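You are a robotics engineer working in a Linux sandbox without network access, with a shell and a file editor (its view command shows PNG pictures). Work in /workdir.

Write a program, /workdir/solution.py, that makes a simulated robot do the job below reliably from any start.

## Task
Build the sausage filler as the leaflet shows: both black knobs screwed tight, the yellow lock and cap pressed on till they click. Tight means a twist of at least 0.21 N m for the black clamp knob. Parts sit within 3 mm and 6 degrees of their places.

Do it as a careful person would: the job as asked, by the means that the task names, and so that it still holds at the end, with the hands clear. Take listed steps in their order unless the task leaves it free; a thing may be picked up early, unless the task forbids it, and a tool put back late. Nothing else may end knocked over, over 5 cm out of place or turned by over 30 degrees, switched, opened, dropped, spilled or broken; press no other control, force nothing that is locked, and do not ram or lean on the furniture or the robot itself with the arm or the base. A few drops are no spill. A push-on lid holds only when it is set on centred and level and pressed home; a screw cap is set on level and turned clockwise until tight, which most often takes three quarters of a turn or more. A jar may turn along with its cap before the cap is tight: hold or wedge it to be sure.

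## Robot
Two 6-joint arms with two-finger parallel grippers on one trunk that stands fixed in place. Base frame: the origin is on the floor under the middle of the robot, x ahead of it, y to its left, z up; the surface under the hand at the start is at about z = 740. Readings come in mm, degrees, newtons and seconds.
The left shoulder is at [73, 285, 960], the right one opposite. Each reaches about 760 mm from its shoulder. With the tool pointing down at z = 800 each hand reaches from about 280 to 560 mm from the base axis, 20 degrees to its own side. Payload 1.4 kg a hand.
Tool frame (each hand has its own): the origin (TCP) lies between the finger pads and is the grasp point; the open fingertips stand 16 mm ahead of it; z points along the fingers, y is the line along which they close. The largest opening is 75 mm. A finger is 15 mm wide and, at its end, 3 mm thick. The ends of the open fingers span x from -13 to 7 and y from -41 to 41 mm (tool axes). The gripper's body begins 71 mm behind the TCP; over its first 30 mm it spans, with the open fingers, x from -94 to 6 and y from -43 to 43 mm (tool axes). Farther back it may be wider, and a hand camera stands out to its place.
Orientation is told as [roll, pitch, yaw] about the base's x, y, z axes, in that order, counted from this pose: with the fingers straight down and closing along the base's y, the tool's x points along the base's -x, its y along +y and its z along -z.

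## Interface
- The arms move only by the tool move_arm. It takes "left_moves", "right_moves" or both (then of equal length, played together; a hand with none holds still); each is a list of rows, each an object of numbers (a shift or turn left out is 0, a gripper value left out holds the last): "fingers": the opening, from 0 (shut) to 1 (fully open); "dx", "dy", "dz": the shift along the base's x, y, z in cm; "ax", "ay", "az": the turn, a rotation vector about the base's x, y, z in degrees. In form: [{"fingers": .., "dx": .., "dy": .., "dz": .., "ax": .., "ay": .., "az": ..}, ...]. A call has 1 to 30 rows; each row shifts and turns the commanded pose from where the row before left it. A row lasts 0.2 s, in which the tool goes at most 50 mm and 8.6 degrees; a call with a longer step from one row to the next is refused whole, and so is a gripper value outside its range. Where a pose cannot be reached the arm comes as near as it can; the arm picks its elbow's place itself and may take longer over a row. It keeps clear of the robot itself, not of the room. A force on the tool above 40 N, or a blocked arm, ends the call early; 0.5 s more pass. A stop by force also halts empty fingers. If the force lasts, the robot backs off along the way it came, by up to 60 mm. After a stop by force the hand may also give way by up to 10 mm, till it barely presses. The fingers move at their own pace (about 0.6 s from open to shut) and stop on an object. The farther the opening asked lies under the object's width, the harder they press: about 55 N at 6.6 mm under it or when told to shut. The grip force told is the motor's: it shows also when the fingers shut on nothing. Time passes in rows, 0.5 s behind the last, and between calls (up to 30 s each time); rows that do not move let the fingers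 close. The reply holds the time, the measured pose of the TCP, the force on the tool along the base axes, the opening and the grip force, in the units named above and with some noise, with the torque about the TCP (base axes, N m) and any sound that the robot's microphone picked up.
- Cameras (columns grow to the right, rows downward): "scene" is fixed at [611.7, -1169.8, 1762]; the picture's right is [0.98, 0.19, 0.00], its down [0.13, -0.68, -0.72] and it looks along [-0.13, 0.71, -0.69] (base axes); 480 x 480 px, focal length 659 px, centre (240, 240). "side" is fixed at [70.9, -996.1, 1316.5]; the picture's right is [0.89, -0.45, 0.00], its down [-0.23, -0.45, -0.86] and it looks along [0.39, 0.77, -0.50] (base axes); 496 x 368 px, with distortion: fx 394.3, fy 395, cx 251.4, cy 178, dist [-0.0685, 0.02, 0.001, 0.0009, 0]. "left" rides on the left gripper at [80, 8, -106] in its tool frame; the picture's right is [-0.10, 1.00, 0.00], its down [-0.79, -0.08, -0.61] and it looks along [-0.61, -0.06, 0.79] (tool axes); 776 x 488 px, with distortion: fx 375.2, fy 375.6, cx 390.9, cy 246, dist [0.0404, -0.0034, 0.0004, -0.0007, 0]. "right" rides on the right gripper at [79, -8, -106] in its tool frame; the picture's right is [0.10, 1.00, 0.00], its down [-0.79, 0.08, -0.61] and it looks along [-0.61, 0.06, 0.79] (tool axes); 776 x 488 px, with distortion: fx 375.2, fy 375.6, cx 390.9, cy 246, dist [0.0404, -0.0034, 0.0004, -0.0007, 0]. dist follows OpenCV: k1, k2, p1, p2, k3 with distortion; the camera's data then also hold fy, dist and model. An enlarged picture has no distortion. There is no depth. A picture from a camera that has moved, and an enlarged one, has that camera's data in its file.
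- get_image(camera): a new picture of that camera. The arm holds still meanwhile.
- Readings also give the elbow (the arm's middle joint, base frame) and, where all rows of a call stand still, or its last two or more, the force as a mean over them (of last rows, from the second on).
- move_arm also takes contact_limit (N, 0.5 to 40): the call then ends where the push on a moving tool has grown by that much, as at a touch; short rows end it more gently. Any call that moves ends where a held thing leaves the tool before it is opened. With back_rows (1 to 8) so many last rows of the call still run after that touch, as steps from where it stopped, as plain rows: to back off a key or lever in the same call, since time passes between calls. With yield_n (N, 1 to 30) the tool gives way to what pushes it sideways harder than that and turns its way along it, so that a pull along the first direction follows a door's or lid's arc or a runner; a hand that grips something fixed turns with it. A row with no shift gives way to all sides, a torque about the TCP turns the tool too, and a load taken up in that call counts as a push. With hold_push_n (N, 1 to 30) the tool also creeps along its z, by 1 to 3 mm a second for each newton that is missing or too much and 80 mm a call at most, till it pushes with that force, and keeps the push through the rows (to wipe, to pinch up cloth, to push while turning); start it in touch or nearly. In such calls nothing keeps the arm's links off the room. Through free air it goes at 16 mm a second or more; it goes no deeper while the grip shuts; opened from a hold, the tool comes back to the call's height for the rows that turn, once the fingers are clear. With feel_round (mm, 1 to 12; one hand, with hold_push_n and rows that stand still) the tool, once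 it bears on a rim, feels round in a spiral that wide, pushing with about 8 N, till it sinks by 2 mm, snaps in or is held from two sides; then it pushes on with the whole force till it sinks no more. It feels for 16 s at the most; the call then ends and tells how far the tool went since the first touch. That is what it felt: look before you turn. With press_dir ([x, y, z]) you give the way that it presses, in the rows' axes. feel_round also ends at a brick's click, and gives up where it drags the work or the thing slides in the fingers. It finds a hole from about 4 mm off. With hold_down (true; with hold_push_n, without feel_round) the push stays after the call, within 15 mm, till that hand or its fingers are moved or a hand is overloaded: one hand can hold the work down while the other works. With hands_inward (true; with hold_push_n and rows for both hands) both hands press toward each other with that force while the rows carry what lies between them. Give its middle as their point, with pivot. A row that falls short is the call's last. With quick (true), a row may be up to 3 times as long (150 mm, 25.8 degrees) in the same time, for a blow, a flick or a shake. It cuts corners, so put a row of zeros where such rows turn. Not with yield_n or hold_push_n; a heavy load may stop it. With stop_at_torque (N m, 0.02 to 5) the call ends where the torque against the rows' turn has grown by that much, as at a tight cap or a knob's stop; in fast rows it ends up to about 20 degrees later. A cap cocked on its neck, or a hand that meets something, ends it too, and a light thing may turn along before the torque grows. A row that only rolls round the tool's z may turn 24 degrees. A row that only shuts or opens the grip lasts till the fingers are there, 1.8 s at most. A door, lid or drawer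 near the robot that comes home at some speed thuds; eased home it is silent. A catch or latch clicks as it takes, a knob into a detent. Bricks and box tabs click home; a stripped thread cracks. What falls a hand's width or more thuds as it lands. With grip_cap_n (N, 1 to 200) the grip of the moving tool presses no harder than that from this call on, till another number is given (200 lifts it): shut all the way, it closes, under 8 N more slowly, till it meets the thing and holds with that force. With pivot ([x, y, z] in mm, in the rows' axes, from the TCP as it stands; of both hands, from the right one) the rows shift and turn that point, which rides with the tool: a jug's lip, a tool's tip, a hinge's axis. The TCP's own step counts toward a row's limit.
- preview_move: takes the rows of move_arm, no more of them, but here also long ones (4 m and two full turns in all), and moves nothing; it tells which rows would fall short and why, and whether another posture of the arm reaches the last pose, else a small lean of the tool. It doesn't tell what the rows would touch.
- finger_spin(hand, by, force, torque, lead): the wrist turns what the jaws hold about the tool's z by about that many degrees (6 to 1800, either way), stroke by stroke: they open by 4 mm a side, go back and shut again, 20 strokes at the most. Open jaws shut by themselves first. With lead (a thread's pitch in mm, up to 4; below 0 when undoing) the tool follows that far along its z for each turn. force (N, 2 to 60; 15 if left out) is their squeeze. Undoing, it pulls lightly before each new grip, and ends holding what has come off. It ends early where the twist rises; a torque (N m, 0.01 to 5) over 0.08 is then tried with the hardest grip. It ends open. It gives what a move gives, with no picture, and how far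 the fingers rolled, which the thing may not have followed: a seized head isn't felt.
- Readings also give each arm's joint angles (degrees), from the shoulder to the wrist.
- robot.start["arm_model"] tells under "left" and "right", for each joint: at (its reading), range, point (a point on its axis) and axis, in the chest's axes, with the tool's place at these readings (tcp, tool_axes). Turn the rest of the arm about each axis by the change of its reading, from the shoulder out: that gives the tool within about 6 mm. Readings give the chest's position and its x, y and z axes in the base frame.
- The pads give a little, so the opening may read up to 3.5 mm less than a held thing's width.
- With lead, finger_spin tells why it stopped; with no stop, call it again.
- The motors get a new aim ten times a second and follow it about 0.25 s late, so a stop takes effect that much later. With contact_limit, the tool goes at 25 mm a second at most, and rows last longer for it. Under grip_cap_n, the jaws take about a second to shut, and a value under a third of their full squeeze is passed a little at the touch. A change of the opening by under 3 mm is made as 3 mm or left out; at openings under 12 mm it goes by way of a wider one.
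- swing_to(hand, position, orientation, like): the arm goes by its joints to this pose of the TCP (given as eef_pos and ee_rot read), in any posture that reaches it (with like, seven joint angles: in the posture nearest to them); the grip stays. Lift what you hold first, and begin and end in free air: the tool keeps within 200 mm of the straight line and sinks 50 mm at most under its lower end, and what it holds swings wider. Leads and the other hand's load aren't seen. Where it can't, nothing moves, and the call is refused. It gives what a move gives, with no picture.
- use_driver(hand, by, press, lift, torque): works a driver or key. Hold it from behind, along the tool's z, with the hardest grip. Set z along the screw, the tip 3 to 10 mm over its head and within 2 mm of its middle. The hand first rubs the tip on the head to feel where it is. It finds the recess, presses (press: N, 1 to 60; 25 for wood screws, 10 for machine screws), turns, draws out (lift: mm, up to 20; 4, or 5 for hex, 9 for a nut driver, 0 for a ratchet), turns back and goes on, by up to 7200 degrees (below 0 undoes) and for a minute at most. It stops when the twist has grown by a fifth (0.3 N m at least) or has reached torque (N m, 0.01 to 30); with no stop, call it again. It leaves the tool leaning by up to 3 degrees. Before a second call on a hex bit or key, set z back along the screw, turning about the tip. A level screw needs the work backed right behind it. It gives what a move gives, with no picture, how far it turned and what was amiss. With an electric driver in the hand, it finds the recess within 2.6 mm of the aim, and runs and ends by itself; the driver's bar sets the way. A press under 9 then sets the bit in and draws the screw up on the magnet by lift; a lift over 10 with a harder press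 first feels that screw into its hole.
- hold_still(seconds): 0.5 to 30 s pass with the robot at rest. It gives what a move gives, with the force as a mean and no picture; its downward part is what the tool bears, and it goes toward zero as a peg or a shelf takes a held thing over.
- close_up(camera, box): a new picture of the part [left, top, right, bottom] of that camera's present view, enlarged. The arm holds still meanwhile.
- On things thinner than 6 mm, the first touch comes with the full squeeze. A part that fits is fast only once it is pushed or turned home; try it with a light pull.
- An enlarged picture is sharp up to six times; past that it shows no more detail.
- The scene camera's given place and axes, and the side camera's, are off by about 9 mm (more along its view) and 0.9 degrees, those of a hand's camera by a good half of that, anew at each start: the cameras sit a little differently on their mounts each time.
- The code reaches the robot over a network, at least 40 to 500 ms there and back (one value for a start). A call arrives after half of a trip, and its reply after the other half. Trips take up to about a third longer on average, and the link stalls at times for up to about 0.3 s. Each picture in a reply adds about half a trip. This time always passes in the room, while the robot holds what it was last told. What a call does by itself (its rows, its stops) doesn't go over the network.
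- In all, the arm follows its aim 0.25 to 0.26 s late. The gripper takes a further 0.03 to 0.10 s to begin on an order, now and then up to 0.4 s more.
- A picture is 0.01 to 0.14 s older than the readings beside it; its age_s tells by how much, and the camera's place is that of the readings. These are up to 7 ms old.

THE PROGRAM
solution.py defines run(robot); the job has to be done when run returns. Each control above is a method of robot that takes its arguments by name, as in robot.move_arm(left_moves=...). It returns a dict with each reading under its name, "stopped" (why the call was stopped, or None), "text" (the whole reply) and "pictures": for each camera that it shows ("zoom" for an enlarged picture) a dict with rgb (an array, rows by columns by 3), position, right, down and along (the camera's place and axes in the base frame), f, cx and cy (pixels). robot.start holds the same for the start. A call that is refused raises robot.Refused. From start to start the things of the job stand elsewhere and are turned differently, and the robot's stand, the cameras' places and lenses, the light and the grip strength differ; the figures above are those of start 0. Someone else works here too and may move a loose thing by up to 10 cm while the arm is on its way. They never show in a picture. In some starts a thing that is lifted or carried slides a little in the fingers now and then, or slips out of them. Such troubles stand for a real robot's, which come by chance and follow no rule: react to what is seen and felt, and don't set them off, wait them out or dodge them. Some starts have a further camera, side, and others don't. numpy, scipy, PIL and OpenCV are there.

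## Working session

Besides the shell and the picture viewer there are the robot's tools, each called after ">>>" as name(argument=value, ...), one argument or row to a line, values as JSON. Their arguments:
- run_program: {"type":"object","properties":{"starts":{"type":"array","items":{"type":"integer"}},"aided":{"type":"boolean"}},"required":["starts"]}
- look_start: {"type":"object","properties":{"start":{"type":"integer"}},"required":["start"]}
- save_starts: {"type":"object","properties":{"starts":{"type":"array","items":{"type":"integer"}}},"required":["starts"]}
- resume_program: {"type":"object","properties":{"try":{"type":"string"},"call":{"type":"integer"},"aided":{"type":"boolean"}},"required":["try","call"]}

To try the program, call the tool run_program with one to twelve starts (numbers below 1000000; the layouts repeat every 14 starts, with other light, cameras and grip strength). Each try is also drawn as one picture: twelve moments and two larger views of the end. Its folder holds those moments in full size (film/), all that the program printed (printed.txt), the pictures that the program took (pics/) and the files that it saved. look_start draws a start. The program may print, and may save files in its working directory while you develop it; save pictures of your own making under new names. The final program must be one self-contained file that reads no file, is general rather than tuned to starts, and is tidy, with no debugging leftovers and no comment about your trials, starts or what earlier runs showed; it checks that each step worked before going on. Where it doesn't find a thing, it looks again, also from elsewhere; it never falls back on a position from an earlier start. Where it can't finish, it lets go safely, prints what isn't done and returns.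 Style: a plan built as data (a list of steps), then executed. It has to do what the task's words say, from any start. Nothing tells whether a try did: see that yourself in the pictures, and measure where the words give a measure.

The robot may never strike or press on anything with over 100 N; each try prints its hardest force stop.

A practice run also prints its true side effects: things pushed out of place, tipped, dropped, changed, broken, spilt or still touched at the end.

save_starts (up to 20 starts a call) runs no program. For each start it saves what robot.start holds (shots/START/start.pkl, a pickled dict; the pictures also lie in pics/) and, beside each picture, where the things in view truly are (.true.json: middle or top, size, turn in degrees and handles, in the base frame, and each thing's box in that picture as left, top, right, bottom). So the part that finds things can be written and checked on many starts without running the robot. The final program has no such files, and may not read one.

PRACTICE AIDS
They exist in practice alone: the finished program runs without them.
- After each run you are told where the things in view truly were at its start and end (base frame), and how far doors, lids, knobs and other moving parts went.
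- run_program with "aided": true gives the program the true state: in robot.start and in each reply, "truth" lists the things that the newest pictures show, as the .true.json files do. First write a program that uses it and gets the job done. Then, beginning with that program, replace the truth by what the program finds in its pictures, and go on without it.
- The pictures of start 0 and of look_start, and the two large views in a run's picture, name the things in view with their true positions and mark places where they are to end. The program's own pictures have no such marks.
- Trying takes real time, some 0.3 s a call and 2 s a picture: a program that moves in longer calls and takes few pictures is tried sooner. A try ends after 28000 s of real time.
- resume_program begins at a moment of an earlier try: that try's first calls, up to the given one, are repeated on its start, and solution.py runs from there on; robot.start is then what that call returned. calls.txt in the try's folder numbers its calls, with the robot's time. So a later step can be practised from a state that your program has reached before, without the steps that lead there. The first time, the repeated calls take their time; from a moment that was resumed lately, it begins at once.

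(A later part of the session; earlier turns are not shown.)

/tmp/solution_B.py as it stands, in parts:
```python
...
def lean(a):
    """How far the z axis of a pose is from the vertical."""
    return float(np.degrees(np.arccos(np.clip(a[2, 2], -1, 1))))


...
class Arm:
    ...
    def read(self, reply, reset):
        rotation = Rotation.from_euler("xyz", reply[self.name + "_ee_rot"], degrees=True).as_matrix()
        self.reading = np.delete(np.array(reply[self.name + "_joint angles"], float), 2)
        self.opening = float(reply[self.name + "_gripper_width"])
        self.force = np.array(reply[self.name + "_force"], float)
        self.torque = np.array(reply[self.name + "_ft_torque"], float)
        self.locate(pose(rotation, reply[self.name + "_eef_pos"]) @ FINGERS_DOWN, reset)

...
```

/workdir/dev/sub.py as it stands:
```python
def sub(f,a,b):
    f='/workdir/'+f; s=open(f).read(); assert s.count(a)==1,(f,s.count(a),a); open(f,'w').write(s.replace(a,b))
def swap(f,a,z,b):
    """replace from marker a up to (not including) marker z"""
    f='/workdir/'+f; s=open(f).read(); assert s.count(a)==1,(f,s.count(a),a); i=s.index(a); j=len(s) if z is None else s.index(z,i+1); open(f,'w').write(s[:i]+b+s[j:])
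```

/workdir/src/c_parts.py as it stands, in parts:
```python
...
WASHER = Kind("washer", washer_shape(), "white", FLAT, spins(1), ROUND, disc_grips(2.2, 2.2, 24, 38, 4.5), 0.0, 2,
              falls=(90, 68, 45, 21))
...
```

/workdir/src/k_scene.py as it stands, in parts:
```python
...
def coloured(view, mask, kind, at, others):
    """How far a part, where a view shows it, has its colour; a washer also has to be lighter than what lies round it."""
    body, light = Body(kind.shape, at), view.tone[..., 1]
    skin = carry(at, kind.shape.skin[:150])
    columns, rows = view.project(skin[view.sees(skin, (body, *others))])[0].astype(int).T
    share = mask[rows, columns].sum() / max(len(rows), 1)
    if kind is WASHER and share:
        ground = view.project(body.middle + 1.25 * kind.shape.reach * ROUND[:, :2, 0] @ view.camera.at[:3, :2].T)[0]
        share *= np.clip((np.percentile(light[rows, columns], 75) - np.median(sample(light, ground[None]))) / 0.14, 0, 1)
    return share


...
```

```bash
cd /workdir && cat src/d_vision.py | sed -n 1,242p; cat src/j_survey.py
```

```text
# ---------------------------------------------------------------- pictures and model fitting

def camera_pose(picture):
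    axes = np.array([picture["right"], picture["down"], picture["along"]], float).T
    u, _, vt = np.linalg.svd(axes)
    return pose(u @ vt, picture["position"])


class View:
    """One picture without distortion, and the camera that took it."""

    def __init__(self, picture, camera):
        self.camera = camera
        self.focal = np.array([picture["f"], picture.get("fy", picture["f"])], float)
        self.centre = np.array([picture["cx"], picture["cy"]], float) - 0.5
        rgb = np.ascontiguousarray(picture["rgb"], np.uint8)
        self.size = np.array(rgb.shape[1::-1])
        self.clear = np.ones(rgb.shape[:2], bool)
        if picture.get("dist") is not None:
            maps = cv2.initUndistortRectifyMap(self.lens, np.array(picture["dist"], float), None, self.lens,
                                               rgb.shape[1::-1], cv2.CV_32FC1)
            rgb = cv2.remap(rgb, *maps, cv2.INTER_LINEAR, borderMode=cv2.BORDER_REPLICATE)
            self.clear = cv2.remap(self.clear.astype(np.uint8), *maps, cv2.INTER_NEAREST) > 0
        self.tone = cv2.GaussianBlur(np.log(rgb.astype(np.float32) + 25), (0, 0), 0.8)
        few = self.tone[::8, ::8].reshape(-1, 3)
        plain = (np.ptp(few, axis=1) < 0.4) & (few.mean(1) > 4.55)
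        self.grey = np.median(few[plain], 0) if plain.sum() > 50 else np.full(3, 5.0, np.float32)

    @property
    def lens(self):
        return np.array([[self.focal[0], 0, self.centre[0]], [0, self.focal[1], self.centre[1]], [0, 0, 1]])

    def screen(self, bodies):
        """Marks the pixels that these bodies, the camera's own hand, take up."""
        pixels = np.stack(np.meshgrid(*(np.arange(1.5, n, 4) for n in self.size)), -1)
        far = self.eye + 400 * self.rays(pixels.reshape(-1, 2))
        hidden = np.any([body.hides(self.eye, far) for body in bodies], 0).reshape(pixels.shape[:2])
        hidden = cv2.dilate(hidden.astype(np.uint8), np.ones((3, 3)))
        self.clear &= cv2.resize(hidden, self.clear.shape[::-1], interpolation=cv2.INTER_NEAREST) == 0

    @property
    def eye(self):
        return self.camera.at[:3, 3]

    def project(self, points):
        """Pixels and depths of points."""
        local = carry(inverse(self.camera.at), points)
        depth = np.maximum(local[..., 2], 1e-3)
        return local[..., :2] / depth[..., None] * self.focal + self.centre, depth

    def rays(self, pixels):
        flat = (np.asarray(pixels, float) - self.centre) / self.focal
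        return np.concatenate([flat, np.ones_like(flat[..., :1])], -1) @ self.camera.at[:3, :3].T

    def covers(self, pixels, border=3):
        inside = ((pixels >= border) & (pixels <= self.size - 1 - border)).all(-1)
        cells = np.where(inside[..., None], pixels, 0).astype(int)
        return inside & self.clear[cells[..., 1], cells[..., 0]]

    def sees(self, points, bodies=()):
        pixels, depth = self.project(points)
        seen = self.covers(pixels) & (depth > 20)
        for body in bodies:
            if seen.any() and self.looks_past(body, points[seen]):
                seen[seen] = ~body.hides(self.eye, points[seen])
        return seen

    def looks_past(self, body, points):
        rays, offset = points - self.eye, body.middle - self.eye
        t = np.clip(rays @ offset / (rays ** 2).sum(1), 0, 1)
        return (np.linalg.norm(t[:, None] * rays - offset, axis=1) < body.shape.reach).any()


def sample(image, pixels):
    pixels = pixels.astype(np.float32)
    return cv2.remap(image, pixels[..., 0], pixels[..., 1], cv2.INTER_LINEAR, borderMode=cv2.BORDER_REPLICATE)


class Trace:
    """The edges of one body that one view shows, and the picture's edges near them."""

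    def __init__(self, view, body, bodies):
        self.view, self.body = view, body
        contours = body.shape.contours(carry(inverse(body.at), view.eye))
        self.total = len(contours)
        self.contours = contours[view.sees(carry(body.at, contours[:, :3]), bodies)]

    def project(self):
        """Points in space, their pixels and depths, and the edges' normals in the picture."""
        points = carry(self.body.at, self.contours[:, :3])
        pixels, depth = self.view.project(points)
        along = self.view.project(points + 0.1 * self.contours[:, 3:6] @ self.body.at[:3, :3].T)[0] - pixels
        along /= np.linalg.norm(along, axis=1, keepdims=True) + 1e-9
        return points, pixels, depth, np.c_[-along[:, 1], along[:, 0]]

    def search(self, reach):
        """Finds the strongest few edges within reach (mm) across each point."""
        _, pixels, depth, normals = self.project()
        self.scale = self.view.focal[0] / depth
        span = int(np.clip(reach * np.median(self.scale), 2, 60)) + 2
        strip = pixels[:, None] + np.arange(-span, span + 1)[None, :, None] * normals[:, None]
        beside = normals[:, None, ::-1] * (1.5, -1.5)
        tone = sum(sample(self.view.tone, strip + k * beside) for k in (-1, 0, 1)) / 3
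        slope = np.linalg.norm(tone[:, 2:] - tone[:, :-2], axis=2) / 2
        slope *= self.view.covers(strip[:, 1:-1], 2)
        before, here, after = slope[:, :-2], slope[:, 1:-1], slope[:, 2:]
        peaks = np.where((here > before) & (here >= after) & (here > 0.012), here, 0)
        best = np.argsort(-peaks, axis=1)[:, :4]
        before, here, after, self.strength = (np.take_along_axis(a, best, 1) for a in (before, here, after, peaks))
        offset = best - span + 2 + 0.5 * (after - before) / np.maximum(2 * here - before - after, 1e-6)
        self.found = pixels[:, None] + offset[..., None] * normals[:, None]

    def misfit(self, width):
        """For each point: its miss (mm), the miss's rate with a shift of the point, and its weight."""
        points, pixels, depth, normals = self.project()
        miss = ((self.found - pixels[:, None]) * normals[:, None]).sum(2) / self.scale[:, None]
        width = np.maximum(width, 0.8 / self.scale)[:, None]
        merit = np.minimum(self.strength, 0.15) ** 0.7 * np.exp(-0.5 * (miss / width) ** 2)
        best = merit.argmax(1)[:, None]
        miss, strength = (np.take_along_axis(a, best, 1)[:, 0] for a in (miss, self.strength))
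        weight = np.minimum(strength / 0.04, 1) * np.maximum(1 - (miss / (2.5 * width[:, 0])) ** 2, 0) ** 2
        flat = (pixels - self.view.centre) / self.view.focal
        rate = np.c_[normals, -(normals * flat).sum(1)] @ self.view.camera.at[:3, :3].T
        return points, miss, rate, weight


def fit(views, bodies, others=(), reaches=(3, 1.5, 0.7)):
    """Moves the bodies and cameras that have slack till the bodies' edges lie on the pictures'.

    Gives for each body the share of its edges in view that were found, and how many those are.
    """
    free = [b for b in dict.fromkeys([*bodies, *(v.camera for v in views)]) if b.slack is not None]
    starts = [b.at for b in free]
    stiffness = np.concatenate([1 / np.array(b.slack, float) ** 2 for b in free] or [np.zeros(0)])
    traces = []
    for reach in reaches:
        traces = [Trace(view, body, (*bodies, *others)) for view in views for body in bodies]
        traces = [trace for trace in traces if len(trace.contours) > 3]
        for trace in traces:
            trace.search(reach)
        for width in (0.6 * reach, 0.4 * reach, 0.3 * reach) if free else ():
            lhs = np.diag(stiffness)
            rhs = stiffness * np.concatenate([between(b.at, start) for b, start in zip(free, starts)])
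            for trace in traces:
                points, miss, rate, weight = trace.misfit(width)
                rows = np.zeros((len(miss), 6 * len(free)))
                for mover, sign in ((trace.body, 1), (trace.view.camera, -1)):
                    if mover in free:
                        k = 6 * free.index(mover)
                        rows[:, k:k + 6] = sign * np.c_[rate, np.radians(np.cross(points - mover.at[:3, 3], rate))]
                weight *= 30 / (30 + len(miss)) / ((0.4 * width) ** 2 + (0.7 / trace.scale) ** 2 + 0.15 ** 2)
                lhs += rows.T @ (weight[:, None] * rows)
                rhs += rows.T @ (weight * miss)
            for body, step in zip(free, np.linalg.solve(lhs, rhs).reshape(-1, 6)):
                body.at = nudged(body.at, step)
    support = []
    for body in bodies:
        found = [trace.misfit(0.3)[3] for trace in traces if trace.body is body]
        say = sum(len(some) / (len(some) + 60) for some in found)
        support.append((sum(some.sum() / (len(some) + 60) for some in found) / max(say, 1e-6), sum(map(len, found))))
    return support


def slide(view, body, others, reach, step=None):
    """The shifts across the line of sight that best lay the body's edges on the picture's, best first."""
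    trace = Trace(view, body, (body, *others))
    if len(trace.contours) < 8:
        return [np.zeros(3)]
    _, pixels, depth, normals = trace.project()
    scale = view.focal[0] / np.median(depth)
    step = step or max(reach / 16, 1 / scale)
    soft = cv2.GaussianBlur(view.tone, (0, 0), max(0.5 * step * scale, 0.5))
    slopes = np.dstack([cv2.Sobel(soft, -1, 1, 0), cv2.Sobel(soft, -1, 0, 1)]) * np.float32(step * scale / 8)
    ticks = np.arange(-int(reach / step), int(reach / step) + 1) * step
    grid = np.stack(np.meshgrid(ticks, ticks), -1)
    every = slice(None, None, len(pixels) // 200 + 1)
    spots = pixels[every] + grid.reshape(-1, 1, 2) * scale
    normals = normals[every].astype(np.float32)
    across, down = sample(slopes[..., :3], spots), sample(slopes[..., 3:], spots)
    right = np.linalg.norm(across * normals[:, :1] + down * normals[:, 1:], axis=2)
    wrong = np.linalg.norm(down * normals[:, :1] - across * normals[:, 1:], axis=2)
    score = (np.sqrt(np.clip(right - wrong, 0, 0.25)) * view.covers(spots)).mean(1).reshape(grid.shape[:2])
    score = score.astype(np.float32)
    peaks = np.argwhere(score == cv2.dilate(score, np.ones((3, 3))))
    peaks = sorted(peaks.tolist(), key=lambda at: -score[at[0], at[1]])[:4]
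    return [view.camera.at[:3, :2] @ grid[row, column] for row, column in peaks]



def hue_mask(view, hue):
    """Which pixels have that colour, with the table's grey taken as neutral."""
    red, green, blue = cv2.split(np.log((np.exp(view.tone) - 17) / (np.exp(view.grey) - 17)))
    warm, mellow = red - green, green - blue
    tint = np.maximum(np.abs(warm), np.abs(mellow))
    tests = {"red": lambda: (warm > 0.75) & (warm > 3 * mellow),
             "blue": lambda: warm + mellow < -0.4,
             "yellow": lambda: mellow - 1.2 * warm > 0.32,
             "wood": lambda: (mellow > 0.18) & (warm > 0.25 * mellow) & (warm < 0.9 * mellow),
             "black": lambda: (tint < 0.25) & (green < -0.65),
             "white": lambda: (tint < 0.2) & (green > -0.6),
             "grey": lambda: (tint < 0.15) & (green > -0.9)}
    return view.clear & tests[hue]()


def from_above(view, image, level, corner, size, step):
    """A picture laid flat on a level: columns run along x, rows along y."""
    ground = np.array([[step, 0, corner[0]], [0, step, corner[1]], [0, 0, level], [0, 0, 1]], float)
    return cv2.warpPerspective(image, view.lens @ inverse(view.camera.at)[:3] @ ground, tuple(size),
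                               flags=cv2.INTER_LINEAR | cv2.WARP_INVERSE_MAP)


def scan(view, shape, mask, stances, spot, reach, step):
    """Slides a shape, in each of its stances, over the table round a spot. Gives (score, pose) of the best fits."""
    level = np.median(carry(stances[0], shape.contours(np.array([0, 0, 1e3]))[:, :3])[:, 2])
    half, rim = int(reach / step), int(1.5 * shape.reach / step) + 4
    ground = (level, np.subtract(spot, (half + rim) * step), (2 * (half + rim) + 1,) * 2, step)
    mask = from_above(view, mask, *ground)
    if mask.sum() * step ** 2 < 60:
        return []
    tone = cv2.GaussianBlur(from_above(view, view.tone, *ground), (0, 0), 0.6)
    across, down = cv2.Sobel(tone, -1, 1, 0) / 8, cv2.Sobel(tone, -1, 0, 1) / 8
    field = np.dstack([(across ** 2 - down ** 2).sum(2), 2 * (across * down).sum(2)])
    inside = cv2.erode(from_above(view, view.clear.astype(np.uint8), *ground), np.ones((5, 5)))
    field *= (cv2.dilate(mask, np.ones((3, 3))) * inside / (np.linalg.norm(field, axis=2) + 0.03 ** 2))[..., None]
    field = cv2.GaussianBlur(field, (0, 0), 0.7)
    found = []
    for stance in stances:
        at = shift(*spot) @ stance
        eye = carry(inverse(at), view.eye)
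        contours = shape.contours(eye)
        contours = contours[~shape.hides(eye, contours[:, :3])]
        points = carry(at, np.stack([contours[:, :3], contours[:, :3] + 0.1 * contours[:, 3:6]]))
        flat = view.eye + (points - view.eye) * ((level - view.eye[2]) / (points[..., 2:] - view.eye[2]))
        angle = 2 * np.arctan2(*(flat[1] - flat[0]).T[1::-1])
        cells = np.rint((flat[0, :, :2] - spot) / step).astype(int) + rim
        keep = ((cells >= 0) & (cells <= 2 * rim)).all(1)
        stencil = np.zeros((2 * rim + 1, 2 * rim + 1, 2), np.float32)
        np.add.at(stencil, (cells[keep, 1], cells[keep, 0]), -np.c_[np.cos(angle), np.sin(angle)][keep])
        score = cv2.matchTemplate(field, stencil, cv2.TM_CCORR) / max(keep.sum(), 20)
        for row, column in np.argwhere((score == cv2.dilate(score, np.ones((9, 9)))) & (score > 0.12)):
            found.append((float(score[row, column]), shift((column - half) * step, (row - half) * step) @ at))
    return sorted(found, key=lambda item: -item[0])


# ---------------------------------------------------------------- the first look round

SURVEY = ((35, 220, 0, -45), (35, 400, 7, 45), (10, 440, 12, 45), (0, 330, 4, 0), (-10, 440, 12, -45),
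          (-35, 400, 7, -45), (-35, 220, 0, 45))
SWEEP_OFFSETS = itertools.cycle((9, -9, 2, 6, -5))
CLEAR_HEIGHT = 972.0


def around(point, size):
    return np.asarray(point) + size * np.array(list(itertools.product((-1, 1), repeat=3)))


def vantages(arm, point, distances, tilts, count=2500, aims=((0, -0.3), (0, -0.3))):
    """Postures from which the hand's camera has the point in view, somewhere between two aims in its picture."""
    turned = (turns(2, CHANCE.uniform(-110, 110, count)) @ turns(1, -CHANCE.uniform(*tilts, count))
              @ FINGERS_DOWN[:3, :3] @ turns(0, CHANCE.uniform(-25, 25, count)))
    rays = np.c_[CHANCE.uniform(*aims, (count, 2)), np.ones(count)]
    rays *= CHANCE.uniform(*distances, (count, 1)) / np.linalg.norm(rays, axis=1, keepdims=True)
    tools = np.tile(np.eye(4), (count, 1, 1))
    tools[:, :3, :3] = turned
    tools[:, :3, 3] = point - (turned @ carry(arm.mount, rays)[..., None])[..., 0]
    joints = arm.solve(tools)
    return joints[(headroom(joints) > 10) & (tools[:, 0, 3] > 240) & (tools[:, 1, 3] * arm.side > -150)]


def stays_high(arm, goal):
    tools = arm.tools(np.linspace(arm.joints, goal, 9))
    lowest = (tools[:, 2:3, :3] @ hand_skin(arm.opening)[::5].T + tools[:, 2:3, 3:]).min((1, 2))
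    return lowest[-1] > CLEAR_HEIGHT and lowest.min() > min(CLEAR_HEIGHT - 15, lowest[0] - 1)


def rest_posture(arm):
    return arm.posture(45 * arm.side, 230, 6, -30 * arm.side, 1030)


def measure_cameras(rig):
    """Finds where each camera sits on its hand, and shuts the fingers out of its way."""
    pictures = {arm: [] for arm in rig.arms}
    for posture in ((0, 230, -3, 0), (10, 300, 2, 0), SURVEY[0]):
        rig.swing({arm: arm.posture(*posture) for arm in rig.arms})
        for arm in rig.arms:
            pictures[arm].append(rig.picture(arm))
    for arm in rig.arms:
        fit_mount(arm, pictures[arm])
        rig.fingers(arm, 0)


def sweep(rig, offset=0.0, height=990.0):
    """Pictures of the whole table, each with its arm and that arm's readings."""
    shots = []
    for swing, radius, tilt, twist in SURVEY:
        rig.swing({arm: arm.posture(swing + offset, radius, tilt + (height - 990) / 4.5, twist, height) for arm in rig.arms})
        pictures = [rig.picture(arm) for arm in rig.arms]
        shots += [(arm, arm.sensed, picture) for arm, picture in zip(rig.arms, pictures)]
    rig.swing({arm: rest_posture(arm) for arm in rig.arms})
    return shots


def view_of(shot):
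    arm, sensed, picture = shot
    then = copy.copy(arm)
    then.sensed, then.opening = sensed, 0.0
    return then.view(picture)


def levelled(at):
    return shift(*at[:2, 3], TABLE) @ turn("z", bearing(at[:, 0]))


def spot_base(shots, work=None):
    """The base's pose: that of the large red patch that has its shape most plainly."""
    patches = []
    for k, shot in enumerate(shots):
        view = view_of(shot)
        _, _, stats, middles = cv2.connectedComponentsWithStats(hue_mask(view, "red").astype(np.uint8))
        for area, ray in zip(stats[1:, cv2.CC_STAT_AREA], view.rays(middles[1:])):
            depth = (TABLE + 35 - view.eye[2]) / min(ray[2], -1e-6)
            if depth < 700 and area * (depth / view.focal[0]) ** 2 > 5000:
                patches.append((area * depth, k, (view.eye + depth * ray)[:2]))
    best = (0.6, None)
    for _, k, spot in sorted(patches, key=lambda patch: -patch[0])[:8]:
        if best[0] < 0.8:
            view = view_of(shots[k])
            support, camera = sight_base(view, spot, work)
            if support > best[0]:
                best = (support, levelled(view.camera.at @ inverse(camera)))
    if best[1] is None:
        raise Setback("the base is not to be seen")
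    return best[1]


def calibrate_on_base(rig, spot):
    """Looks at the base from many postures to learn the arms' errors. Gives the base's pose."""
    middle, sightings = np.r_[spot, TABLE + 50], []
    for arm in rig.arms:
        choices, used, good = vantages(arm, middle, (280, 600), (-45, 25)), [arm.joints], 0
        for _ in range(8):
            novelty = np.min([np.linalg.norm((choices - q) * (1, 1, 0.5, 1, 1.5, 0.7), axis=1) for q in used], 0)
            goal = next((choices[k] for k in np.argsort(-novelty) if stays_high(arm, choices[k])), None)
            if goal is None or good == 4:
                break
            used.append(goal)
            rig.swing({arm: goal})
            support, camera = sight_base(rig.look(arm, around(middle, 85)), spot)
            if support > 0.74:
                sightings.append((arm, arm.sensed, camera))
                good += 1
        if good < 2:
            raise Setback(f"the {arm.name} hand's camera cannot make out the base")
        rig.swing({arm: arm.posture(0, 280, 8, 0, 1020)})
        rig.swing({arm: rest_posture(arm)})
    return calibrate(rig.arms, sightings)
```

```bash
cd /workdir && export OMP_NUM_THREADS=1 OPENBLAS_NUM_THREADS=1 && python3 - <<'E'
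exec(open('dev/sub.py').read())
sub('src/k_scene.py','''    """How far a part, where a view shows it, has its colour; a washer also has to be lighter than what lies round it."""''','''    """How far a part, where a view shows it, has its colour; a flat washer is also lighter than what lies round it."""''')
sub('src/k_scene.py','''    if kind is WASHER and share:''','''    if kind is WASHER and share and lean(at) < 37:''')
E
time python3 /tmp/q9.py
```

```text
051_start89[13, 58, 157, 193, 629, 679, 715, 765, 801, 870, 927, 1001, 1065, 1123]['washer']
629 d4 sher@91(247,247)0.32 => heel@0(610,-271)
679 d2 sher@0(630,-275)0.30 | d8 sher@0(630,-275)0.30 | d4 sher@90(499,348)0.66 sher@90(445,789)0.37 sher@90(541,197)0.31 => heel@0(610,-271) sher@90(499,348)
715 d4 sher@90(512,323)0.36 => heel@0(610,-271)
765 d4 sher@90(437,796)0.34 sher@90(808,425)0.33 sher@90(543,210)0.30 => heel@0(610,-271)
801 d4 sher@90(353,194)0.31 => heel@0(610,-271)
870 d4 sher@90(499,329)0.41 => heel@0(610,-271)
049_start75[13, 80, 378, 596, 682, 724, 761, 795, 829, 863, 897]['washer']
596 no base
682 no base
724 d2 heel@1(380,-18)0.63 | d2 sher@0(370,11)0.38 sher@0(356,-24)0.32 | d8 sher@0(359,-13)0.39 sher@0(370,11)0.38 sher@0(356,-24)0.32 | d4 sher@90(660,-298)0.68 sher@90(659,-290)0.53 sher@90(664,-286)0.46 sher@91(723,243)0.45 => heel@0(380,-18) sher@90(660,-298)
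761 no base
795 no base
829 no base
real	3m9.336s
user	4m41.300s
sys	0m0.746s
```

```bash
cd /workdir && cat dev/harness.py; sed -n 1,120p src/c_parts.py
```

```text
# ================================================================ dev harness
import os, pickle, time, sys, traceback
exec(open('/workdir/dev/pick.py').read())
np.set_printoptions(precision=1, suppress=True, linewidth=200)
LOG = open('log.txt', 'w'); DEPTH = [0]; SPY = [None]
NAMES = {'nozzle': 'filling nozzle', 'yellow lock': 'yellow nozzle lock', 'blue ring': 'blue sealing ring', 'barrel': 'filler barrel',
         'piston': 'piston', 'red bridge': 'red bridge', 'washer': 'nylon washer', 'black knob': 'black clamp knob',
         'hand wheel': 'hand wheel', 'yellow cap': 'yellow spindle cap'}


def log(*a):
    s = SPY[0]
    print('%4d %6.1f %s%s' % (s.n, s.clock, ' ' * DEPTH[0], ' '.join('%.2f' % x if isinstance(x, float) else str(x) for x in a)), file=LOG, flush=True)


class Spy:
    def __init__(self, robot, n):
        self.Refused = robot.Refused
        self._r, self.start, self.n, self.clock, self.truth, self.replies = robot, robot.start, n, robot.start.get('clock', 0.0), None, open('replies.txt', 'w')

    def watch(self):
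        seen = vars(self).setdefault('seen', {})
        for t in self.truth or []:
            old = seen.get(t['name'])
            if old is not None and norm(np.subtract(old, t['centre'])[:2]) > 15 and t['name'] not in ('nylon washer', 'black clamp knob') and max(old[2], t['centre'][2]) - min(old[2], t['centre'][2]) < 3 and abs(old[2] - seen.get('z' + t['name'])) < 3:
                log('MOVED', t['name'], old, t['centre'])
            seen[t['name']] = t['centre']; seen.setdefault('z' + t['name'], t['centre'][2])

    def __getattr__(self, name):
        f = getattr(self._r, name)

        def g(**kw):
            r = f(**kw); self.n += 1; self.clock = r.get('clock', self.clock); self.truth = r.get('truth', self.truth); self.watch()
            if 'left_force' in r:
                opts = {k: v for k, v in kw.items() if 'moves' not in k}
                print(self.n, name, opts, r['text'].split('truth')[0][:1500], file=self.replies, flush=True)
                extra = [l for l in r['text'].split('\n') if l and not l.startswith(('left_', 'right_', 'clock', 'chest', 'truth')) and 'joints allow' not in l and not l.startswith('stops so far')]
                if r['stopped'] or name != 'move_arm' or set(opts) or extra:
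                    log('!', name, opts, ' / '.join(extra)[:400])
            return r
        return g


def true_of(name, near=None):
    c = [t for t in (SPY[0].truth or []) if t['name'] == name]
    return c and min(c, key=lambda t: 0 if near is None else norm(np.array(t['centre']) - near))


def true_base():
    t = true_of('sausage filler base')
    return t and shift(*t['centre'][:2], TABLE) @ turn('z', t['yaw']) @ shift(0, 5)


def tell(self, part):
    """estimate against truth, absolute and relative to the base"""
    t, b = true_of(NAMES[part.kind.name], part.middle), true_base()
    if not t: return 'no truth'
    s = 'err %s' % (part.middle - t['centre'])
    if b is not None and len(b):
        s += ' on base est %s true %s' % (carry(inverse(self.scene.base.at), part.middle), carry(inverse(b), t['centre']))
    return s + ' tilt %.1f/%s yaw %.1f/%.1f' % (lean(part.at), t.get('tilt'), bearing(part.at[:, 0]), t['yaw'])


def rel(self, part):
    t, b = true_of(NAMES[part.kind.name], part.middle), true_base()
    if not t or not len(b): return 'no truth'
    e = carry(inverse(self.scene.base.at), part.middle); u = carry(inverse(b), t['centre'])
    return 'true %s relerr %s base %s tilt %.1f/%s yaw %.1f/%.0f' % (u, e - u, between(b, self.scene.base.at)[[0, 1, 2, 5]], lean(part.at), t.get('tilt'), bearing((inverse(self.scene.base.at) @ part.at)[:, 0]), wrap(t['yaw'] - bearing(b[:, 0])))


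def snap(tag, view, bodies, others=()):
    cv2.imwrite('ov/%04d_%s.jpg' % (SPY[0].n, tag), drawn_on(view, bodies, others))


def drawn_on(view, bodies, others):
    im = np.clip((np.exp(view.tone) - 25) * 1.2, 0, 255).astype(np.uint8)
    for b in bodies:
        t = Trace(view, b, (*bodies, *others))
        for u, v in t.project()[1] if len(t.contours) else ():
            cv2.circle(im, (int(u * 16), int(v * 16)), 16, (0, 255, 0), -1, cv2.LINE_AA, 4)
    os.makedirs('ov', exist_ok=True)
    return im[::-1, ::-1, ::-1]


def brief(x):
    if isinstance(x, Arm): return x.name
    if isinstance(x, Part): return x.kind.name
    if isinstance(x, Step): return '%s %s' % (x.action, x.kind and x.kind.name)
    if isinstance(x, Move): return 'Move(%s tilt %.0f->%.0f cost %.1f%s)' % (x.arm.name, 180 - lean(x.source @ x.grip.tool), 180 - lean(x.goal @ x.grip.tool), x.cost, ' rough' * x.grip.rough)
    if isinstance(x, np.ndarray): return str(x[:3, 3]) if x.shape == (4, 4) else str(x) if x.size < 8 else '.'
    if isinstance(x, (list, dict, Grip)): return '.'
    return '%.2f' % x if isinstance(x, float) else str(x)[:60]


def trace(name, after=None, quiet=False):
    if not hasattr(Builder, name): return
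    f = getattr(Builder, name)

    def g(self, *a, **k):
        head = ' '.join([name, *map(brief, a), *('%s=%s' % (n, brief(v)) for n, v in k.items())])
        if not quiet: log(head)
        DEPTH[0] += 1
        try: r = f(self, *a, **k)
        finally: DEPTH[0] -= 1
        try: more = after(self, *a) if after else ''
        except Exception as e: more = 'TRACE ' + repr(e)
        if quiet or after: log(head if quiet else '=' + name, '->', brief(r), more)
        return r
    setattr(Builder, name, g)


_fit = fit
LAST = {}


def fit(views, bodies, others=(), reaches=(3, 1.5, 0.7)):
    r = _fit(views, bodies, others, reaches); LAST['fit'] = (views, bodies, others, r); return r


_refit = refit


def refit(views, body, others, *a, **k):
    r = _refit(views, body, others, *a, **k); LAST['fit'] = (views, [body], others, [r]); return r


def shown(tag):
    views, bodies, others, r = LAST['fit']; snap(tag, views[-1], bodies, others); return 'sup %.2f/%d' % r[0]


def state(arm): return 'q %s F %s' % (arm.joints.round(), arm.force.round())
def moved(self, arm, tool, *_): return 'miss %s F %s' % (between(arm.tool, tool), arm.force.round())


def base_err(self):
    b = true_base()
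    return 'base err %s' % between(b, self.scene.base.at) if b is not None and len(b) else ''


_learn = Arm.learn
LAG = open('lag.txt', 'w')


def learn(self):
    print(SPY[0].n, self.side, 0 if self.held is None else self.held.kind.weight, *np.r_[self.reading, self.aim - self.reading, self.push, self.driven, (self.lag_terms(self.joints, self.driven) * self.lag).sum(-1), self.moved].round(3), file=LAG, flush=True)
    _learn(self)


Arm.learn = learn
_aims = Arm.aims


def aims(self, path, force=(0, 0, 0)):
    self.moved = path[-1] - self.joints
    return _aims(self, path, force)


Arm.aims = aims
exec(open('/workdir/dev/traces.py').read())


def checkpoint(b, k):
    dump(dict(arms=b.arms, rest={n: v for n, v in vars(b).items() if n not in ('rig', 'arms', 'views', 'troubles')}, k=k), 'state_%d.pkl' % SPY[0].n)
    log('#### checkpoint before step', k, 'cpu %.0f' % time.process_time())


def run(robot):
    first = 0
    spy = SPY[0] = Spy(robot, RESUME[1] if RESUME else 0)
    if RESUME:
        D = undump('/workdir/runs/%s/state_%d.pkl' % RESUME); b = Builder.__new__(Builder); b.rig = Rig.__new__(Rig)
        b.rig.robot, b.rig.clicked = spy, False; b.arms = b.rig.arms = D['arms']; b.watcher = None; b.troubles = Setback, robot.Refused, ValueError, cv2.error; vars(b).update(D['rest']); first = D['k']
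        for a in b.arms:
            a.astray = getattr(a, 'astray', True)
            if not hasattr(a, 'lag'): a.lag, a.doubt = np.c_[PLAY, np.tile((0.055, -0.02, 0), (6, 1))], np.tile(np.diag([0.15, 0.025, 0.025, 0.15]) ** 2, (6, 1, 1))
    else:
        b = Builder(spy)
    try:
        experiment(b, first)
    except Exception as e:
        log('CRASH', traceback.format_exc()[-900:]); print('CRASH', repr(e)[:200]); checkpoint(b, LAST.get('k', first))
    print('calls', spy.n, 'clock %.0f cpu %.0f' % (spy.clock, time.process_time()))


def steps(b, first, last=99):
    for k in range(first, min(len(PLAN), last)):
        LAST['k'] = k
        if not b.do(PLAN[k]):
            log('#### FAILED', str(PLAN[k])); _print('FAILED', PLAN[k]); checkpoint(b, k); return False
        checkpoint(b, k + 1)
    return True


_print = print


def print(*a, **k):
    if a and str(a[0]).startswith('Setback'):
        tb = traceback.extract_tb(sys.exc_info()[2]); log('!!!!', a[0], ' < '.join(f.name for f in tb[::-1] if f.name != 'g'))
        _print(SPY[0].n, a[0][9:70])
    else: _print(*a, **k)


# ---------------------------------------------------------------- the things

ROD_X, ROD_RADIUS, ROD_TOP = 72.1, 3.95, 203.0
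CUP_FLOOR, CUP_TOP, SOCKET_TOP = 55.1, 67.0, 59.6
SLOT_BACK, SLOT_FRONT = -56.1, -61.8
NOZZLE_SEAT, LOCK_SEAT = shift(0, -56.5, 34) @ turn("x", 90), shift(0, -58.95, SOCKET_TOP)
KNOB_SEATS, CAP_SEAT = (shift(ROD_X, 0, 183), shift(-ROD_X, 0, 183)), shift(z=226)
NOZZLE_LYING, PISTON_FALLEN = shift(0, 42, 18.1) @ turn("x", 96.6), turn("y", 103.1)


def mirrored(side, low, high):
    xs = sorted((side * low[0], side * high[0]))
    return Block((xs[0], *low[1:]), (xs[1], *high[1:]))


def base_shape(rough=False):
    """The base about its cup's axis, the socket towards -y. The rough one has only the edges that red borders on."""
    solids = [Block((-94.3, -69.3, 5), (94.3, 59.3, 11.4)), Tube(51, 12, CUP_FLOOR), Tube(51, CUP_FLOOR, 65, 45.8),
              Tube(51, 65, CUP_TOP, 47.5), Block((-25.8, SLOT_BACK, 12), (25.8, -44, SOCKET_TOP))]
    edges = [circle(51.05, CUP_TOP), circle(47.5, CUP_TOP), circle(13.8, CUP_FLOOR, count=36),
             line((-18.6, SLOT_BACK, SOCKET_TOP), (18.6, SLOT_BACK, SOCKET_TOP), 10)]
    walls = [(0, 0, 15, 60, 51.05, 51.05)]
    for s in (1, -1):
        solids += [mirrored(s, (18.6, -65.9, 12), (25.8, SLOT_BACK, SOCKET_TOP)),
                   mirrored(s, (12, -65.9, 12), (18.6, SLOT_FRONT, SOCKET_TOP)),
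                   Tube(ROD_RADIUS, 12, ROD_TOP - 1, at=(s * ROD_X, 0)),
                   Tube(7.6, 12, 19, at=(s * ROD_X, 0)), Tube(7.6, 164, 171, at=(s * ROD_X, 0))]
        edges += [line((s * x, -65.9, 15), (s * x, -65.9, 50), 10) for x in (25.85, 11.95)]
        corners = [(11.95, -65.9), (11.95, SLOT_FRONT), (18.6, SLOT_FRONT), (18.6, SLOT_BACK)]
        edges += [line((s * a[0], a[1], SOCKET_TOP), (s * b[0], b[1], SOCKET_TOP)) for a, b in zip(corners, corners[1:])]
        edges.append(circle(2.9, ROD_TOP, (s * ROD_X, 0), 16))
        walls += [(s * ROD_X, 0, 25, 160, ROD_RADIUS, ROD_RADIUS), (s * ROD_X, 0, 175, 202, ROD_RADIUS, ROD_RADIUS)]
    corners = [(-1, -1), (1, -1), (1, 1), (-1, 1)]
    for a, b in zip(corners, corners[1:] + corners[:1]):
        inward = -np.r_[np.add(a, b), 0]
        edges += [line((94.5 * a[0], 64.5 * a[1] - 5.05, z), (94.5 * b[0], 64.5 * b[1] - 5.05, z), 24, facing)
                  for z, facing in ((11.5, inward), (5.0, -inward))]
    return Shape(solids, edges[2:3] + edges[-8:]) if rough else Shape(solids, edges, walls)


def finger_shape():
    """One finger in the tool's axes, its pad on y = 0, as the hand's camera sees its outline."""
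    outer = [(6.05, 3.09, 15), (6.4, 7.64, -11.36), (6.96, 25.3, -54.36)]
    lower = [(5.04, 0.07, 16), (-4.76, 0.07, 16), (-17.28, 0.07, 2.03), (-38.97, 1.5, -22.06)]
    edges = [line(a, b, 14) for a, b in zip(outer, outer[1:])] + [line((6.05, 0.3, 16), (6.05, 2, 16))]
    edges += [line(a, b, 10, (0, -1, 0)) for a, b in zip(lower, lower[1:])]
    return Shape([Block((0, 3, -40), (1, 4, -39))], edges)


def nozzle_shape():
    """The nozzle along z from the back of its flange; y points up."""
    edges = [circle(8.15, 90), circle(6.1, 90)] + [line((x, 17.4, 0), (x, 17.4, 4.8)) for x in (-17.7, 17.7)]
    edges += [rectangle(17.7, 17.3, z) for z in (0, 4.8)]
    solids = [slab(17.5, 17.1, 0.2, 4.6), Tube(10.4, 4.6, 22), Tube(9.2, 22, 46), Tube(8, 46, 90)]
    return Shape(solids, edges, [(0, 0, 4.8, 18, 10.55, 10.55), (0, 0, 18, 73, 10.55, 8.15), (0, 0, 73, 90, 8.15, 8.15)])


def lock_shape():
    edges = [rectangle(20, 6.45, 0), rectangle(20, 6.45, 18.05), rectangle(18, 4.45, 20.05), uprights(20, 6.45, 0, 18),
             rectangle(17.65, 2.5, -6.05), rectangle(16.65, 1.5, -7.05), uprights(17.65, 2.5, -6, 0)]
    return Shape([slab(19.8, 6.25, 0.2, 18), slab(18, 4.45, 18, 19.9), slab(17.45, 2.3, -6.1, 0.2)], edges)


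def washer_shape():
    return Shape([Tube(11.9, 0, 3.9, 4.55)], [circle(r, z) for r in (12, 4.45) for z in (0, 3.9)])


def knob_shape():
    edges = [circle(15.05, 4.1), circle(15.05, 16.9), circle(4.28, 16.9), *(circle(r, 0, facing=-UP) for r in (10, 4.28))]
    return Shape([Tube(14.95, 4.1, 16.9, 4.38), Tube(9.9, 0, 4.1, 4.38)], edges, [(0, 0, 4.1, 16.9, 15.05, 15.05)])


def knob_ends():
    """The knob with all the faint edges that tell its ends apart."""
    solids = [Tube(14.95, 4.1, 16.9, 4.38), Tube(10.35, 1.1, 4.1, 4.38), Tube(10.35, 0, 1.1, 5.3)]
    hoops = (15.05, 4.1), (15.05, 16.9), (4.28, 16.9), (10.45, 4.1), (10.45, 0), (5.2, 0), (4.28, 1)
    return Shape(solids, [circle(*hoop) for hoop in hoops], [(0, 0, 4.1, 16.9, 15.05, 15.05), (0, 0, 0, 4.1, 10.45, 10.45)])


def seal_shape():
    return Shape([Tube(44.7, 1, 3.2, 28.1), Tube(43.9, 0, 3.9, 28.1)], [circle(44.85, 3.3), circle(45, 1), circle(28, 4), circle(28, 0.1)])


def barrel_shape():
    edges = [circle(45.05, 108.9, count=30), circle(41.95, 110.1), circle(45.05, 1)]
    return Shape([Tube(44.9, 0, 109, 42.05), Tube(44.2, 109, 110, 42.05)], edges, [(0, 0, 3, 107, 45.05, 45.05)])


def piston_shape(whole=True):
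    """The piston, or only its spindle's square end and pin."""
    solids = [Tube(5.8, 24, 153), slab(4.25, 4.25, 153, 168), Tube(3.3, 168, 178.5)]
    edges = [circle(2.4, 179.2, count=12), rectangle(4.46, 4.46, 167.9), rectangle(3.46, 3.46, 168.9),
             uprights(4.46, 4.46, 154, 167.9, 8 if whole else 20)]
    walls = [(0, 0, 169, 178, 3.45, 3.45)]
    if whole:
        solids += [Tube(41.2, 0, 14.9), Tube(13.8, 15, 24.9)]
        edges += [circle(41.35, 15), circle(41.35, 1.3), circle(14, 25, count=30)]
        walls.append((0, 0, 27, 150, 5.95, 5.95))
    return Shape(solids, edges, walls)


def bridge_shape():
    edges = [rectangle(88, 21.9, 0), rectangle(88, 21.9, 9.6), uprights(88, 21.9, 0, 9.6), circle(7.64, 9.6)]
    return Shape([slab(87.9, 21.8, 0, 9.5)], edges + [circle(4.67, 9.6, (x, 0)) for x in (-ROD_X, ROD_X)])


def wheel_shape():
    solids = [Tube(44.3, 0, 12, 35.5), Tube(42.3, 12, 13.9, 35.5), slab(10.7, 10.7, 0, 13.7),
              slab(35.5, 3.3, 2, 7.2), slab(3.3, 35.5, 2, 7.2)]
    edges = [circle(r, z, count=48) for r, z in ((44.4, 2), (44.4, 11.9), (42.4, 14), (35.4, 14), (35.4, 0.3))]
    edges += [rectangle(10.8, 10.8, 13.8), rectangle(4.92, 4.92, 13.8)]
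    for angle, y in itertools.product((0, 90, 180, 270), (-3.4, 3.4)):
        edges.append(line(*carry(turn("z", angle), [(10.8, y, 7.3), (35.4, y, 7.3)])))
    return Shape(solids, edges)


def cap_shape():
    edges = [circle(9, 0), circle(9, 15), circle(3.5, 0, facing=-UP)]
```

```bash
cd /workdir && sed -n 120,297p src/c_parts.py; cat dev/fall.py
```

```text
    edges = [circle(9, 0), circle(9, 15), circle(3.5, 0, facing=-UP)]
    return Shape([Tube(8.9, 0, 15), Tube(4, 15, 16.8)], edges, [(0, 0, 0, 15, 9, 9)])


def cap_ends():
    """The cap with all the faint edges that tell its ends apart."""
    solids = [Tube(8.9, 1.2, 15, 4), Tube(8.9, 0, 1.2, 5.1), Tube(7.4, 15, 16), Tube(6.2, 16, 16.9)]
    hoops = (9, 0), (9, 15), (6.3, 17), (5, 0), (3.9, 1.1)
    return Shape(solids, [circle(*hoop) for hoop in hoops], [(0, 0, 0, 15, 9, 9), (0, 0, 15, 17, 9, 6.3)])


BASE, ROUGH_BASE, SPINDLE_END, FINGER = base_shape(), base_shape(True), piston_shape(False), finger_shape()
SEAL_BOARD = Shape([slab(50, 50, 0, 8)], [rectangle(50, 50, 8)])
BRIDGE_REST = Shape([slab(75, 28, 0, 8)] + [Block((x - 3, -28, 8), (x + 3, 28, 15.8)) for x in (-48, 48)])
LEAFLET = Shape([Block((0, -210, 0), (195, 210, 265), [(-2, 0, 1, 0)])])
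BLADE = Shape([Block((-60, -0.6, -11), (7.2, 9, 16.8), [(0, 1, 0.172, 6.5), (-1, 0, 0.92, 20.2)]),
               Block((-96, -0.6, -75), (7.2, 27, -11), [(0, 1, 0.41, 3.9), (-1, 0, 0.92, 20.2)])])
PALM = Shape([Block((-96, -46, -130), (9, 46, -62))])
HOUSING = Shape([Block((-99, -49, -108), (12, 49, -66)), Block((-84, -40, -225), (-4, 40, -108)),
                 Block((-4, -16, -130), (66, 16, -96)), Block((64, -22, -124), (96, 22, -90), [(0.8, 0, 0.6, 13)])])
STAND = Shape([Block((120, -465, 828), (163, 465, 897))])
PAD = np.array([(6.2, -60), (6.2, 16), (-4.8, 16), (-74.7, -60)])


# ---------------------------------------------------------------- ways to hold them

@dataclass
class Grip:
    """The tool's pose on a part, and the fingers' gap on it and on the way to it.

    A rough grip only moves a part about. A grip that comes in askew turns the part square as the fingers shut.
    """
    tool: np.ndarray
    width: float
    opening: float
    cost: float = 0.0
    rough: bool = False
    skew: np.ndarray = None

    @property
    def approach(self):
        return self.tool if self.skew is None else self.skew @ self.tool


def pinch(point, heading, tilt, depth):
    """The tool's pose with the point in the middle of the pads and the fingertips that far below it."""
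    corners = carry(hand_at((0, 0, 0), 0, tilt), np.c_[PAD[:, 0], np.zeros(4), PAD[:, 1]])
    low = int(corners[:, 2].argmin())
    level = corners[low, 2] + depth
    sides = [np.interp(level, side[:, 2], side[:, 0]) for side in (corners[low::-1], corners[low:])]
    return shift(*point) @ turn("z", heading) @ hand_at((-np.mean(sides), 0, -level), 0, tilt)


TILTS = (-24, -12, 0, 10, 18, 26, 34, 41, 47, 53)


def pinches(points, headings, depth, width, opening, cost=0.0, rough=False, frame=np.eye(4), tilts=TILTS):
    return [Grip(frame @ pinch(point, heading, tilt, depth), width, opening, cost + (abs(tilt - 8) / 35) ** 2, rough)
            for point, heading, tilt in itertools.product(points, headings, tilts)]


def leaning(grips, angle):
    """Rough grips that lean to either side about the lower fingertip, for parts that lie close to something tall."""
    found = []
    for grip, side in itertools.product(grips, (1, -1)):
        tip = grip.tool @ shift(0, side * (grip.width / 2 + 4), 16)
        tool = tip @ turn("x", side * angle) @ inverse(tip) @ grip.tool
        depth = (inverse(grip.tool) @ tool)[2, 3]
        found.append(Grip(grip.tool @ shift(z=depth), grip.width, grip.width + 12, grip.cost + 3, True,
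                          tool @ shift(z=-depth) @ inverse(grip.tool)))
    return found


def disc_grips(height, depth, width, opening, lean):
    """Grips across a small round part, and rough ones from all other sides for turning it back after a fall."""
    grips, middle = pinches([(0, 0, height)], (0,), depth, width, opening), (0, 0, min(height, 8.5))
    turning = [Grip(hand_at(middle, 0, tilt) @ shift(0.5, 0, -10.5), width, opening, 4, True) for tilt in range(60, 325, 8)]
    return grips + leaning(grips[1:3], lean) + turning


def nozzle_grips():
    """Grips on the tube that keep clear of the flange and the table, and rough ones on the flange's edges."""
    grips, lying, flange = [], turn("x", -90) @ turn("z", -90), slab(17.8, 18, 0, 4.8)
    for along, roll in itertools.product((19, 27, 36, 46), (0, -15, 15, -30, 30)):
        cost = abs(along - 24) / 30 + abs(roll) / 25
        grips += pinches([(along, 0, 0)], (0, 180), 10.5, 20, 38, cost, frame=turn("z", roll) @ lying)
    rim = np.vstack([np.linspace(a, b, 30) for a, b in zip(PAD, PAD[1:])])
    shut, wide = (np.vstack([np.insert(rim, 1, y, axis=1) for y in (-half, half)]) for half in (12, 22))
    grips = [grip for grip in grips if flange.distance(carry(grip.tool, shut)).min() > 2.5
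             and carry(NOZZLE_LYING @ grip.tool, wide)[:, 2].min() > -2.5]
    return grips + pinches([(2.4, 0, 4)], (0, 180), 10, 35.6, 52, 2, True, lying, TILTS + (60,))


def lock_grips():
    lying, tilts = turn("x", -90), (-31, -26, 28, 36, 42, 47, 53)
    ends = pinches([(0, -13, 0)], (90, -90), 5.6, 40, 56, frame=lying, tilts=tilts)
    rough = (pinches([(0, -10, 0)], (90, -90), 5.6, 40, 56, 0.2, True, lying)
             + pinches([(0, -6.5, 0)], (0, 180), 5.6, 27, 44, 0.5, True, lying))
    return ends + rough + leaning([grip for k, grip in enumerate(rough) if k % len(TILTS) < 3], 9)


def piston_grips():
    """Grips on the spindle, and rough ones for a toppled piston, also on its disc: the square ones stand it up again."""
    floor, middle = inverse(PISTON_FALLEN), shift(z=7.5)
    square = [Grip(hand_at((0, 0, height), 0, tilt) @ shift(3, 0, -5), 13, 40, 4 + height / 100, True)
              for height, tilt in itertools.product((104, 126), (86, 94, 102))]
    lying = pinches(carry(PISTON_FALLEN, [(0, 0, 80), (0, 0, 115)]), (0, 180), 10, 13, 40, 9, True, floor)
    disc = pinches([(0, 0, 32)], (90, -90), 9, 15, 50, 9, True, middle @ turn("y", -90), TILTS + (62,))
    disc += [replace(grip, cost=grip.cost + abs(skew) / 8, skew=middle @ floor @ turn("z", skew) @ inverse(middle @ floor))
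             for grip in disc for skew in (-30, -15, 15, 30)]
    return pinches([(0, 0, 128)], range(0, 90, 15), 14, 13, 56, tilts=TILTS[3:] + (62, 70, 78)) + square + lying + disc


def bridge_grips():
    grips = pinches([(x, 0, 5) for x in (0, -15, 15)], (0,), 6.5, 44, 62)
    return grips + [replace(grip, opening=75, cost=grip.cost + abs(skew) / 12, skew=turn("z", skew))
                    for grip in grips[:len(TILTS)] for skew in (-34, -25, -14, 14, 25, 34)]


def spins(count):
    return np.array([turn("z", angle) for angle in np.arange(count) * 360 / count])


@dataclass(eq=False)
class Kind:
    """A kind of part: how it looks, how it lies on the table, which turns leave it the same, how to hold it.

    It may be perched on a rest at some height, or have fallen over by one of some angles, with its ends much alike.
    """
    name: str
    shape: Shape
    hue: str
    lying: np.ndarray
    yaws: np.ndarray
    symmetry: np.ndarray
    grips: list
    weight: float
    count: int = 1
    perch: float = 0.0
    falls: tuple = ()
    ends: Shape = None

    @property
    def centre(self):
        return self.shape.skin.mean(0)

    @property
    def small(self):
        return self.shape.reach < 30

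    def tipped(self, angle):
        """Its pose on the floor when it is tipped by that angle."""
        at = turn("y", angle) @ shift(z=-self.centre[2])
        return shift(z=-carry(at, self.shape.skin)[:, 2].min()) @ at


ROUND, FLAT = spins(24), np.eye(4)
NOZZLE = Kind("nozzle", nozzle_shape(), "white", NOZZLE_LYING, spins(30), spins(1), nozzle_grips(), 0.3)
LOCK = Kind("yellow lock", lock_shape(), "yellow", shift(0, 6.5, 6.45) @ turn("x", 90), spins(24), spins(2),
            lock_grips(), 0.1)
RING = Kind("blue ring", seal_shape(), "blue", FLAT, spins(1), ROUND,
            pinches([(0, 36.5, 2), (0, -36.5, 2)], (0,), 4.2, 18, 32), 0.2, perch=14)
BARREL = Kind("barrel", barrel_shape(), "white", FLAT, spins(1), ROUND,
              pinches([(0, 43.5, 101), (0, -43.5, 101)], (0,), 10, 3, 24, tilts=TILTS + (61,)), 2.0, falls=(90,))
PISTON = Kind("piston", piston_shape(), "white", FLAT, spins(1), spins(4), piston_grips(), 2.0, falls=(lean(PISTON_FALLEN),))
BRIDGE = Kind("red bridge", bridge_shape(), "red", FLAT, spins(48)[:24], spins(2), bridge_grips(), 1.0,
              perch=16)
WASHER = Kind("washer", washer_shape(), "white", FLAT, spins(1), ROUND, disc_grips(2.2, 2.2, 24, 38, 4.5), 0.0, 2,
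              falls=(90, 68, 45, 21))
KNOB = Kind("black knob", knob_shape(), "black", FLAT, spins(1), ROUND, disc_grips(10.5, 7.5, 30, 46, 16), 0.2, 2,
            falls=(90, 180), ends=knob_ends())
WHEEL = Kind("hand wheel", wheel_shape(), "black", FLAT, spins(24)[:6], spins(4),
             pinches([(0, 0, 11.3)], (0,), 3.6, 21.6, 36)
             + [Grip(turn("z", 45) @ grip.tool, 9, 24, grip.cost + 1.5)
                for grip in pinches([(0, 40, 8), (0, -40, 8)], (0,), 6, 9, 24)], 0.6)
CAP = Kind("yellow cap", cap_shape(), "yellow", FLAT, spins(1), ROUND, disc_grips(9, 6.5, 18, 34, 16), 0.0,
           falls=(90, 180), ends=cap_ends())
KINDS = (BRIDGE, RING, WHEEL, BARREL, PISTON, LOCK, KNOB, CAP, NOZZLE, WASHER)
# fall.py piston|barrel layouts... : planning after a fall at random places (N seeds each)
src=open('/workdir/dev/mock.py').read(); exec(src[:src.index("for arg in [a for a in sys.argv")])
import multiprocessing as mp
KIND=PISTON; WHAT=[{'piston':PISTON,'barrel':BARREL}[sys.argv[1]]]; N=int(os.environ.get('N',4)); ATTEMPTS=3
def ready(st):
    global B,CHANCE,NOISE
    f='/tmp/pre_%d_%s.pkl'%(st,WHAT[0].name)
    if not os.path.exists(f):
        CHANCE=np.random.default_rng(0); NOISE=np.random.default_rng(1); arms,S=undump(f'dev/scene{st}.pkl')
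        for p in S.parts: p.place=p.seat=None; p.stance=on_rest(p.kind)[0]; p.shape=p.kind.shape; p.lay(p.at)
        if st==5: S.lying(WASHER)[1].at[:2,3]=(640,-335)
        S.wood=S.boards.away<0; S.map_boards(arms); S.planned=None; S.mistaken=[]; B=Mock(arms,S)
        for a in arms: a.held=None; a.astray=False; a.opening=0; a.lag=USUAL_LAG.copy(); B.rig.put(a,rest_posture(a))
        for step in PLAN:
            if step.kind in (BARREL,PISTON): B.rest(); dump((arms,S),'/tmp/pre_%d_%s.pkl'%(st,step.kind.name))
            if step.kind is PISTON: break
            B.do(step)
    return undump(f)
def one(job):
    global B,CHANCE,NOISE
    st,seed=job; costs=[(g,g.cost) for k in KINDS for g in k.grips]; arms,S=ready(st); CHANCE=np.random.default_rng(seed); NOISE=rng=np.random.default_rng(100*st+seed); p=S.lying(WHAT[0])[0]; a,b=p.middle[:2],S.base.middle[:2]
    for k in range(999):
        spot=a+rng.uniform(0,1)*(b-a)+rng.normal(0,50+k/5,2); yaw=rng.uniform(0,360); p.stance=p.at=shift(*spot,TABLE)@turn('z',yaw)@WHAT[0].tipped(WHAT[0].falls[0])
        if on_map(S.room,p.skin).min()>3 and all(not (footprint(p,4)&footprint(o,0)).any() for o in S.bodies(p)): break
    B=Mock(arms,S); t0=time.process_time(); at=p.at; im=topview(S,scale=.4,title=str(job)); ok=B.do(last_fitting(WHAT[0]))
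    if not ok: p0=p.at; dump((arms,S,at),'/tmp/fell_%s_%d_%d.pkl'%(WHAT[0].name,st,seed)); sheet([im],1,'/tmp/fell_%s_%d_%d.png'%(WHAT[0].name,st,seed))
    for g,c in costs: g.cost=c
    out=[t for i,t in enumerate(B.out) if i==0 or t!=B.out[i-1]]; r=[norm(spot-a.shoulder[:2]) for a in arms]; sh=arms[int(np.argmin(r))].shoulder
    return '%d:%d %s r%.0f rel%.0f cpu%.0f %s'%(st,seed,'OK' if ok else 'FAIL',min(r),wrap(yaw-bearing(np.r_[spot,0]-sh)),time.process_time()-t0,', '.join(out).replace(WHAT[0].name.upper(),'').replace(WHAT[0].name,''))
jobs=[tuple(map(int,a.split(':'))) for a in sys.argv[2:] if ':' in a]+[(int(a),s) for a in sys.argv[2:] if a.isdigit() for s in range(N)]
def prep(st): ready(st)
with mp.get_context('fork').Pool(2) as P: P.map(prep,sorted({j[0] for j in jobs}),1)
with mp.get_context('fork').Pool(2) as P:
    for r in P.imap(one,jobs): _print(r,flush=True)
```

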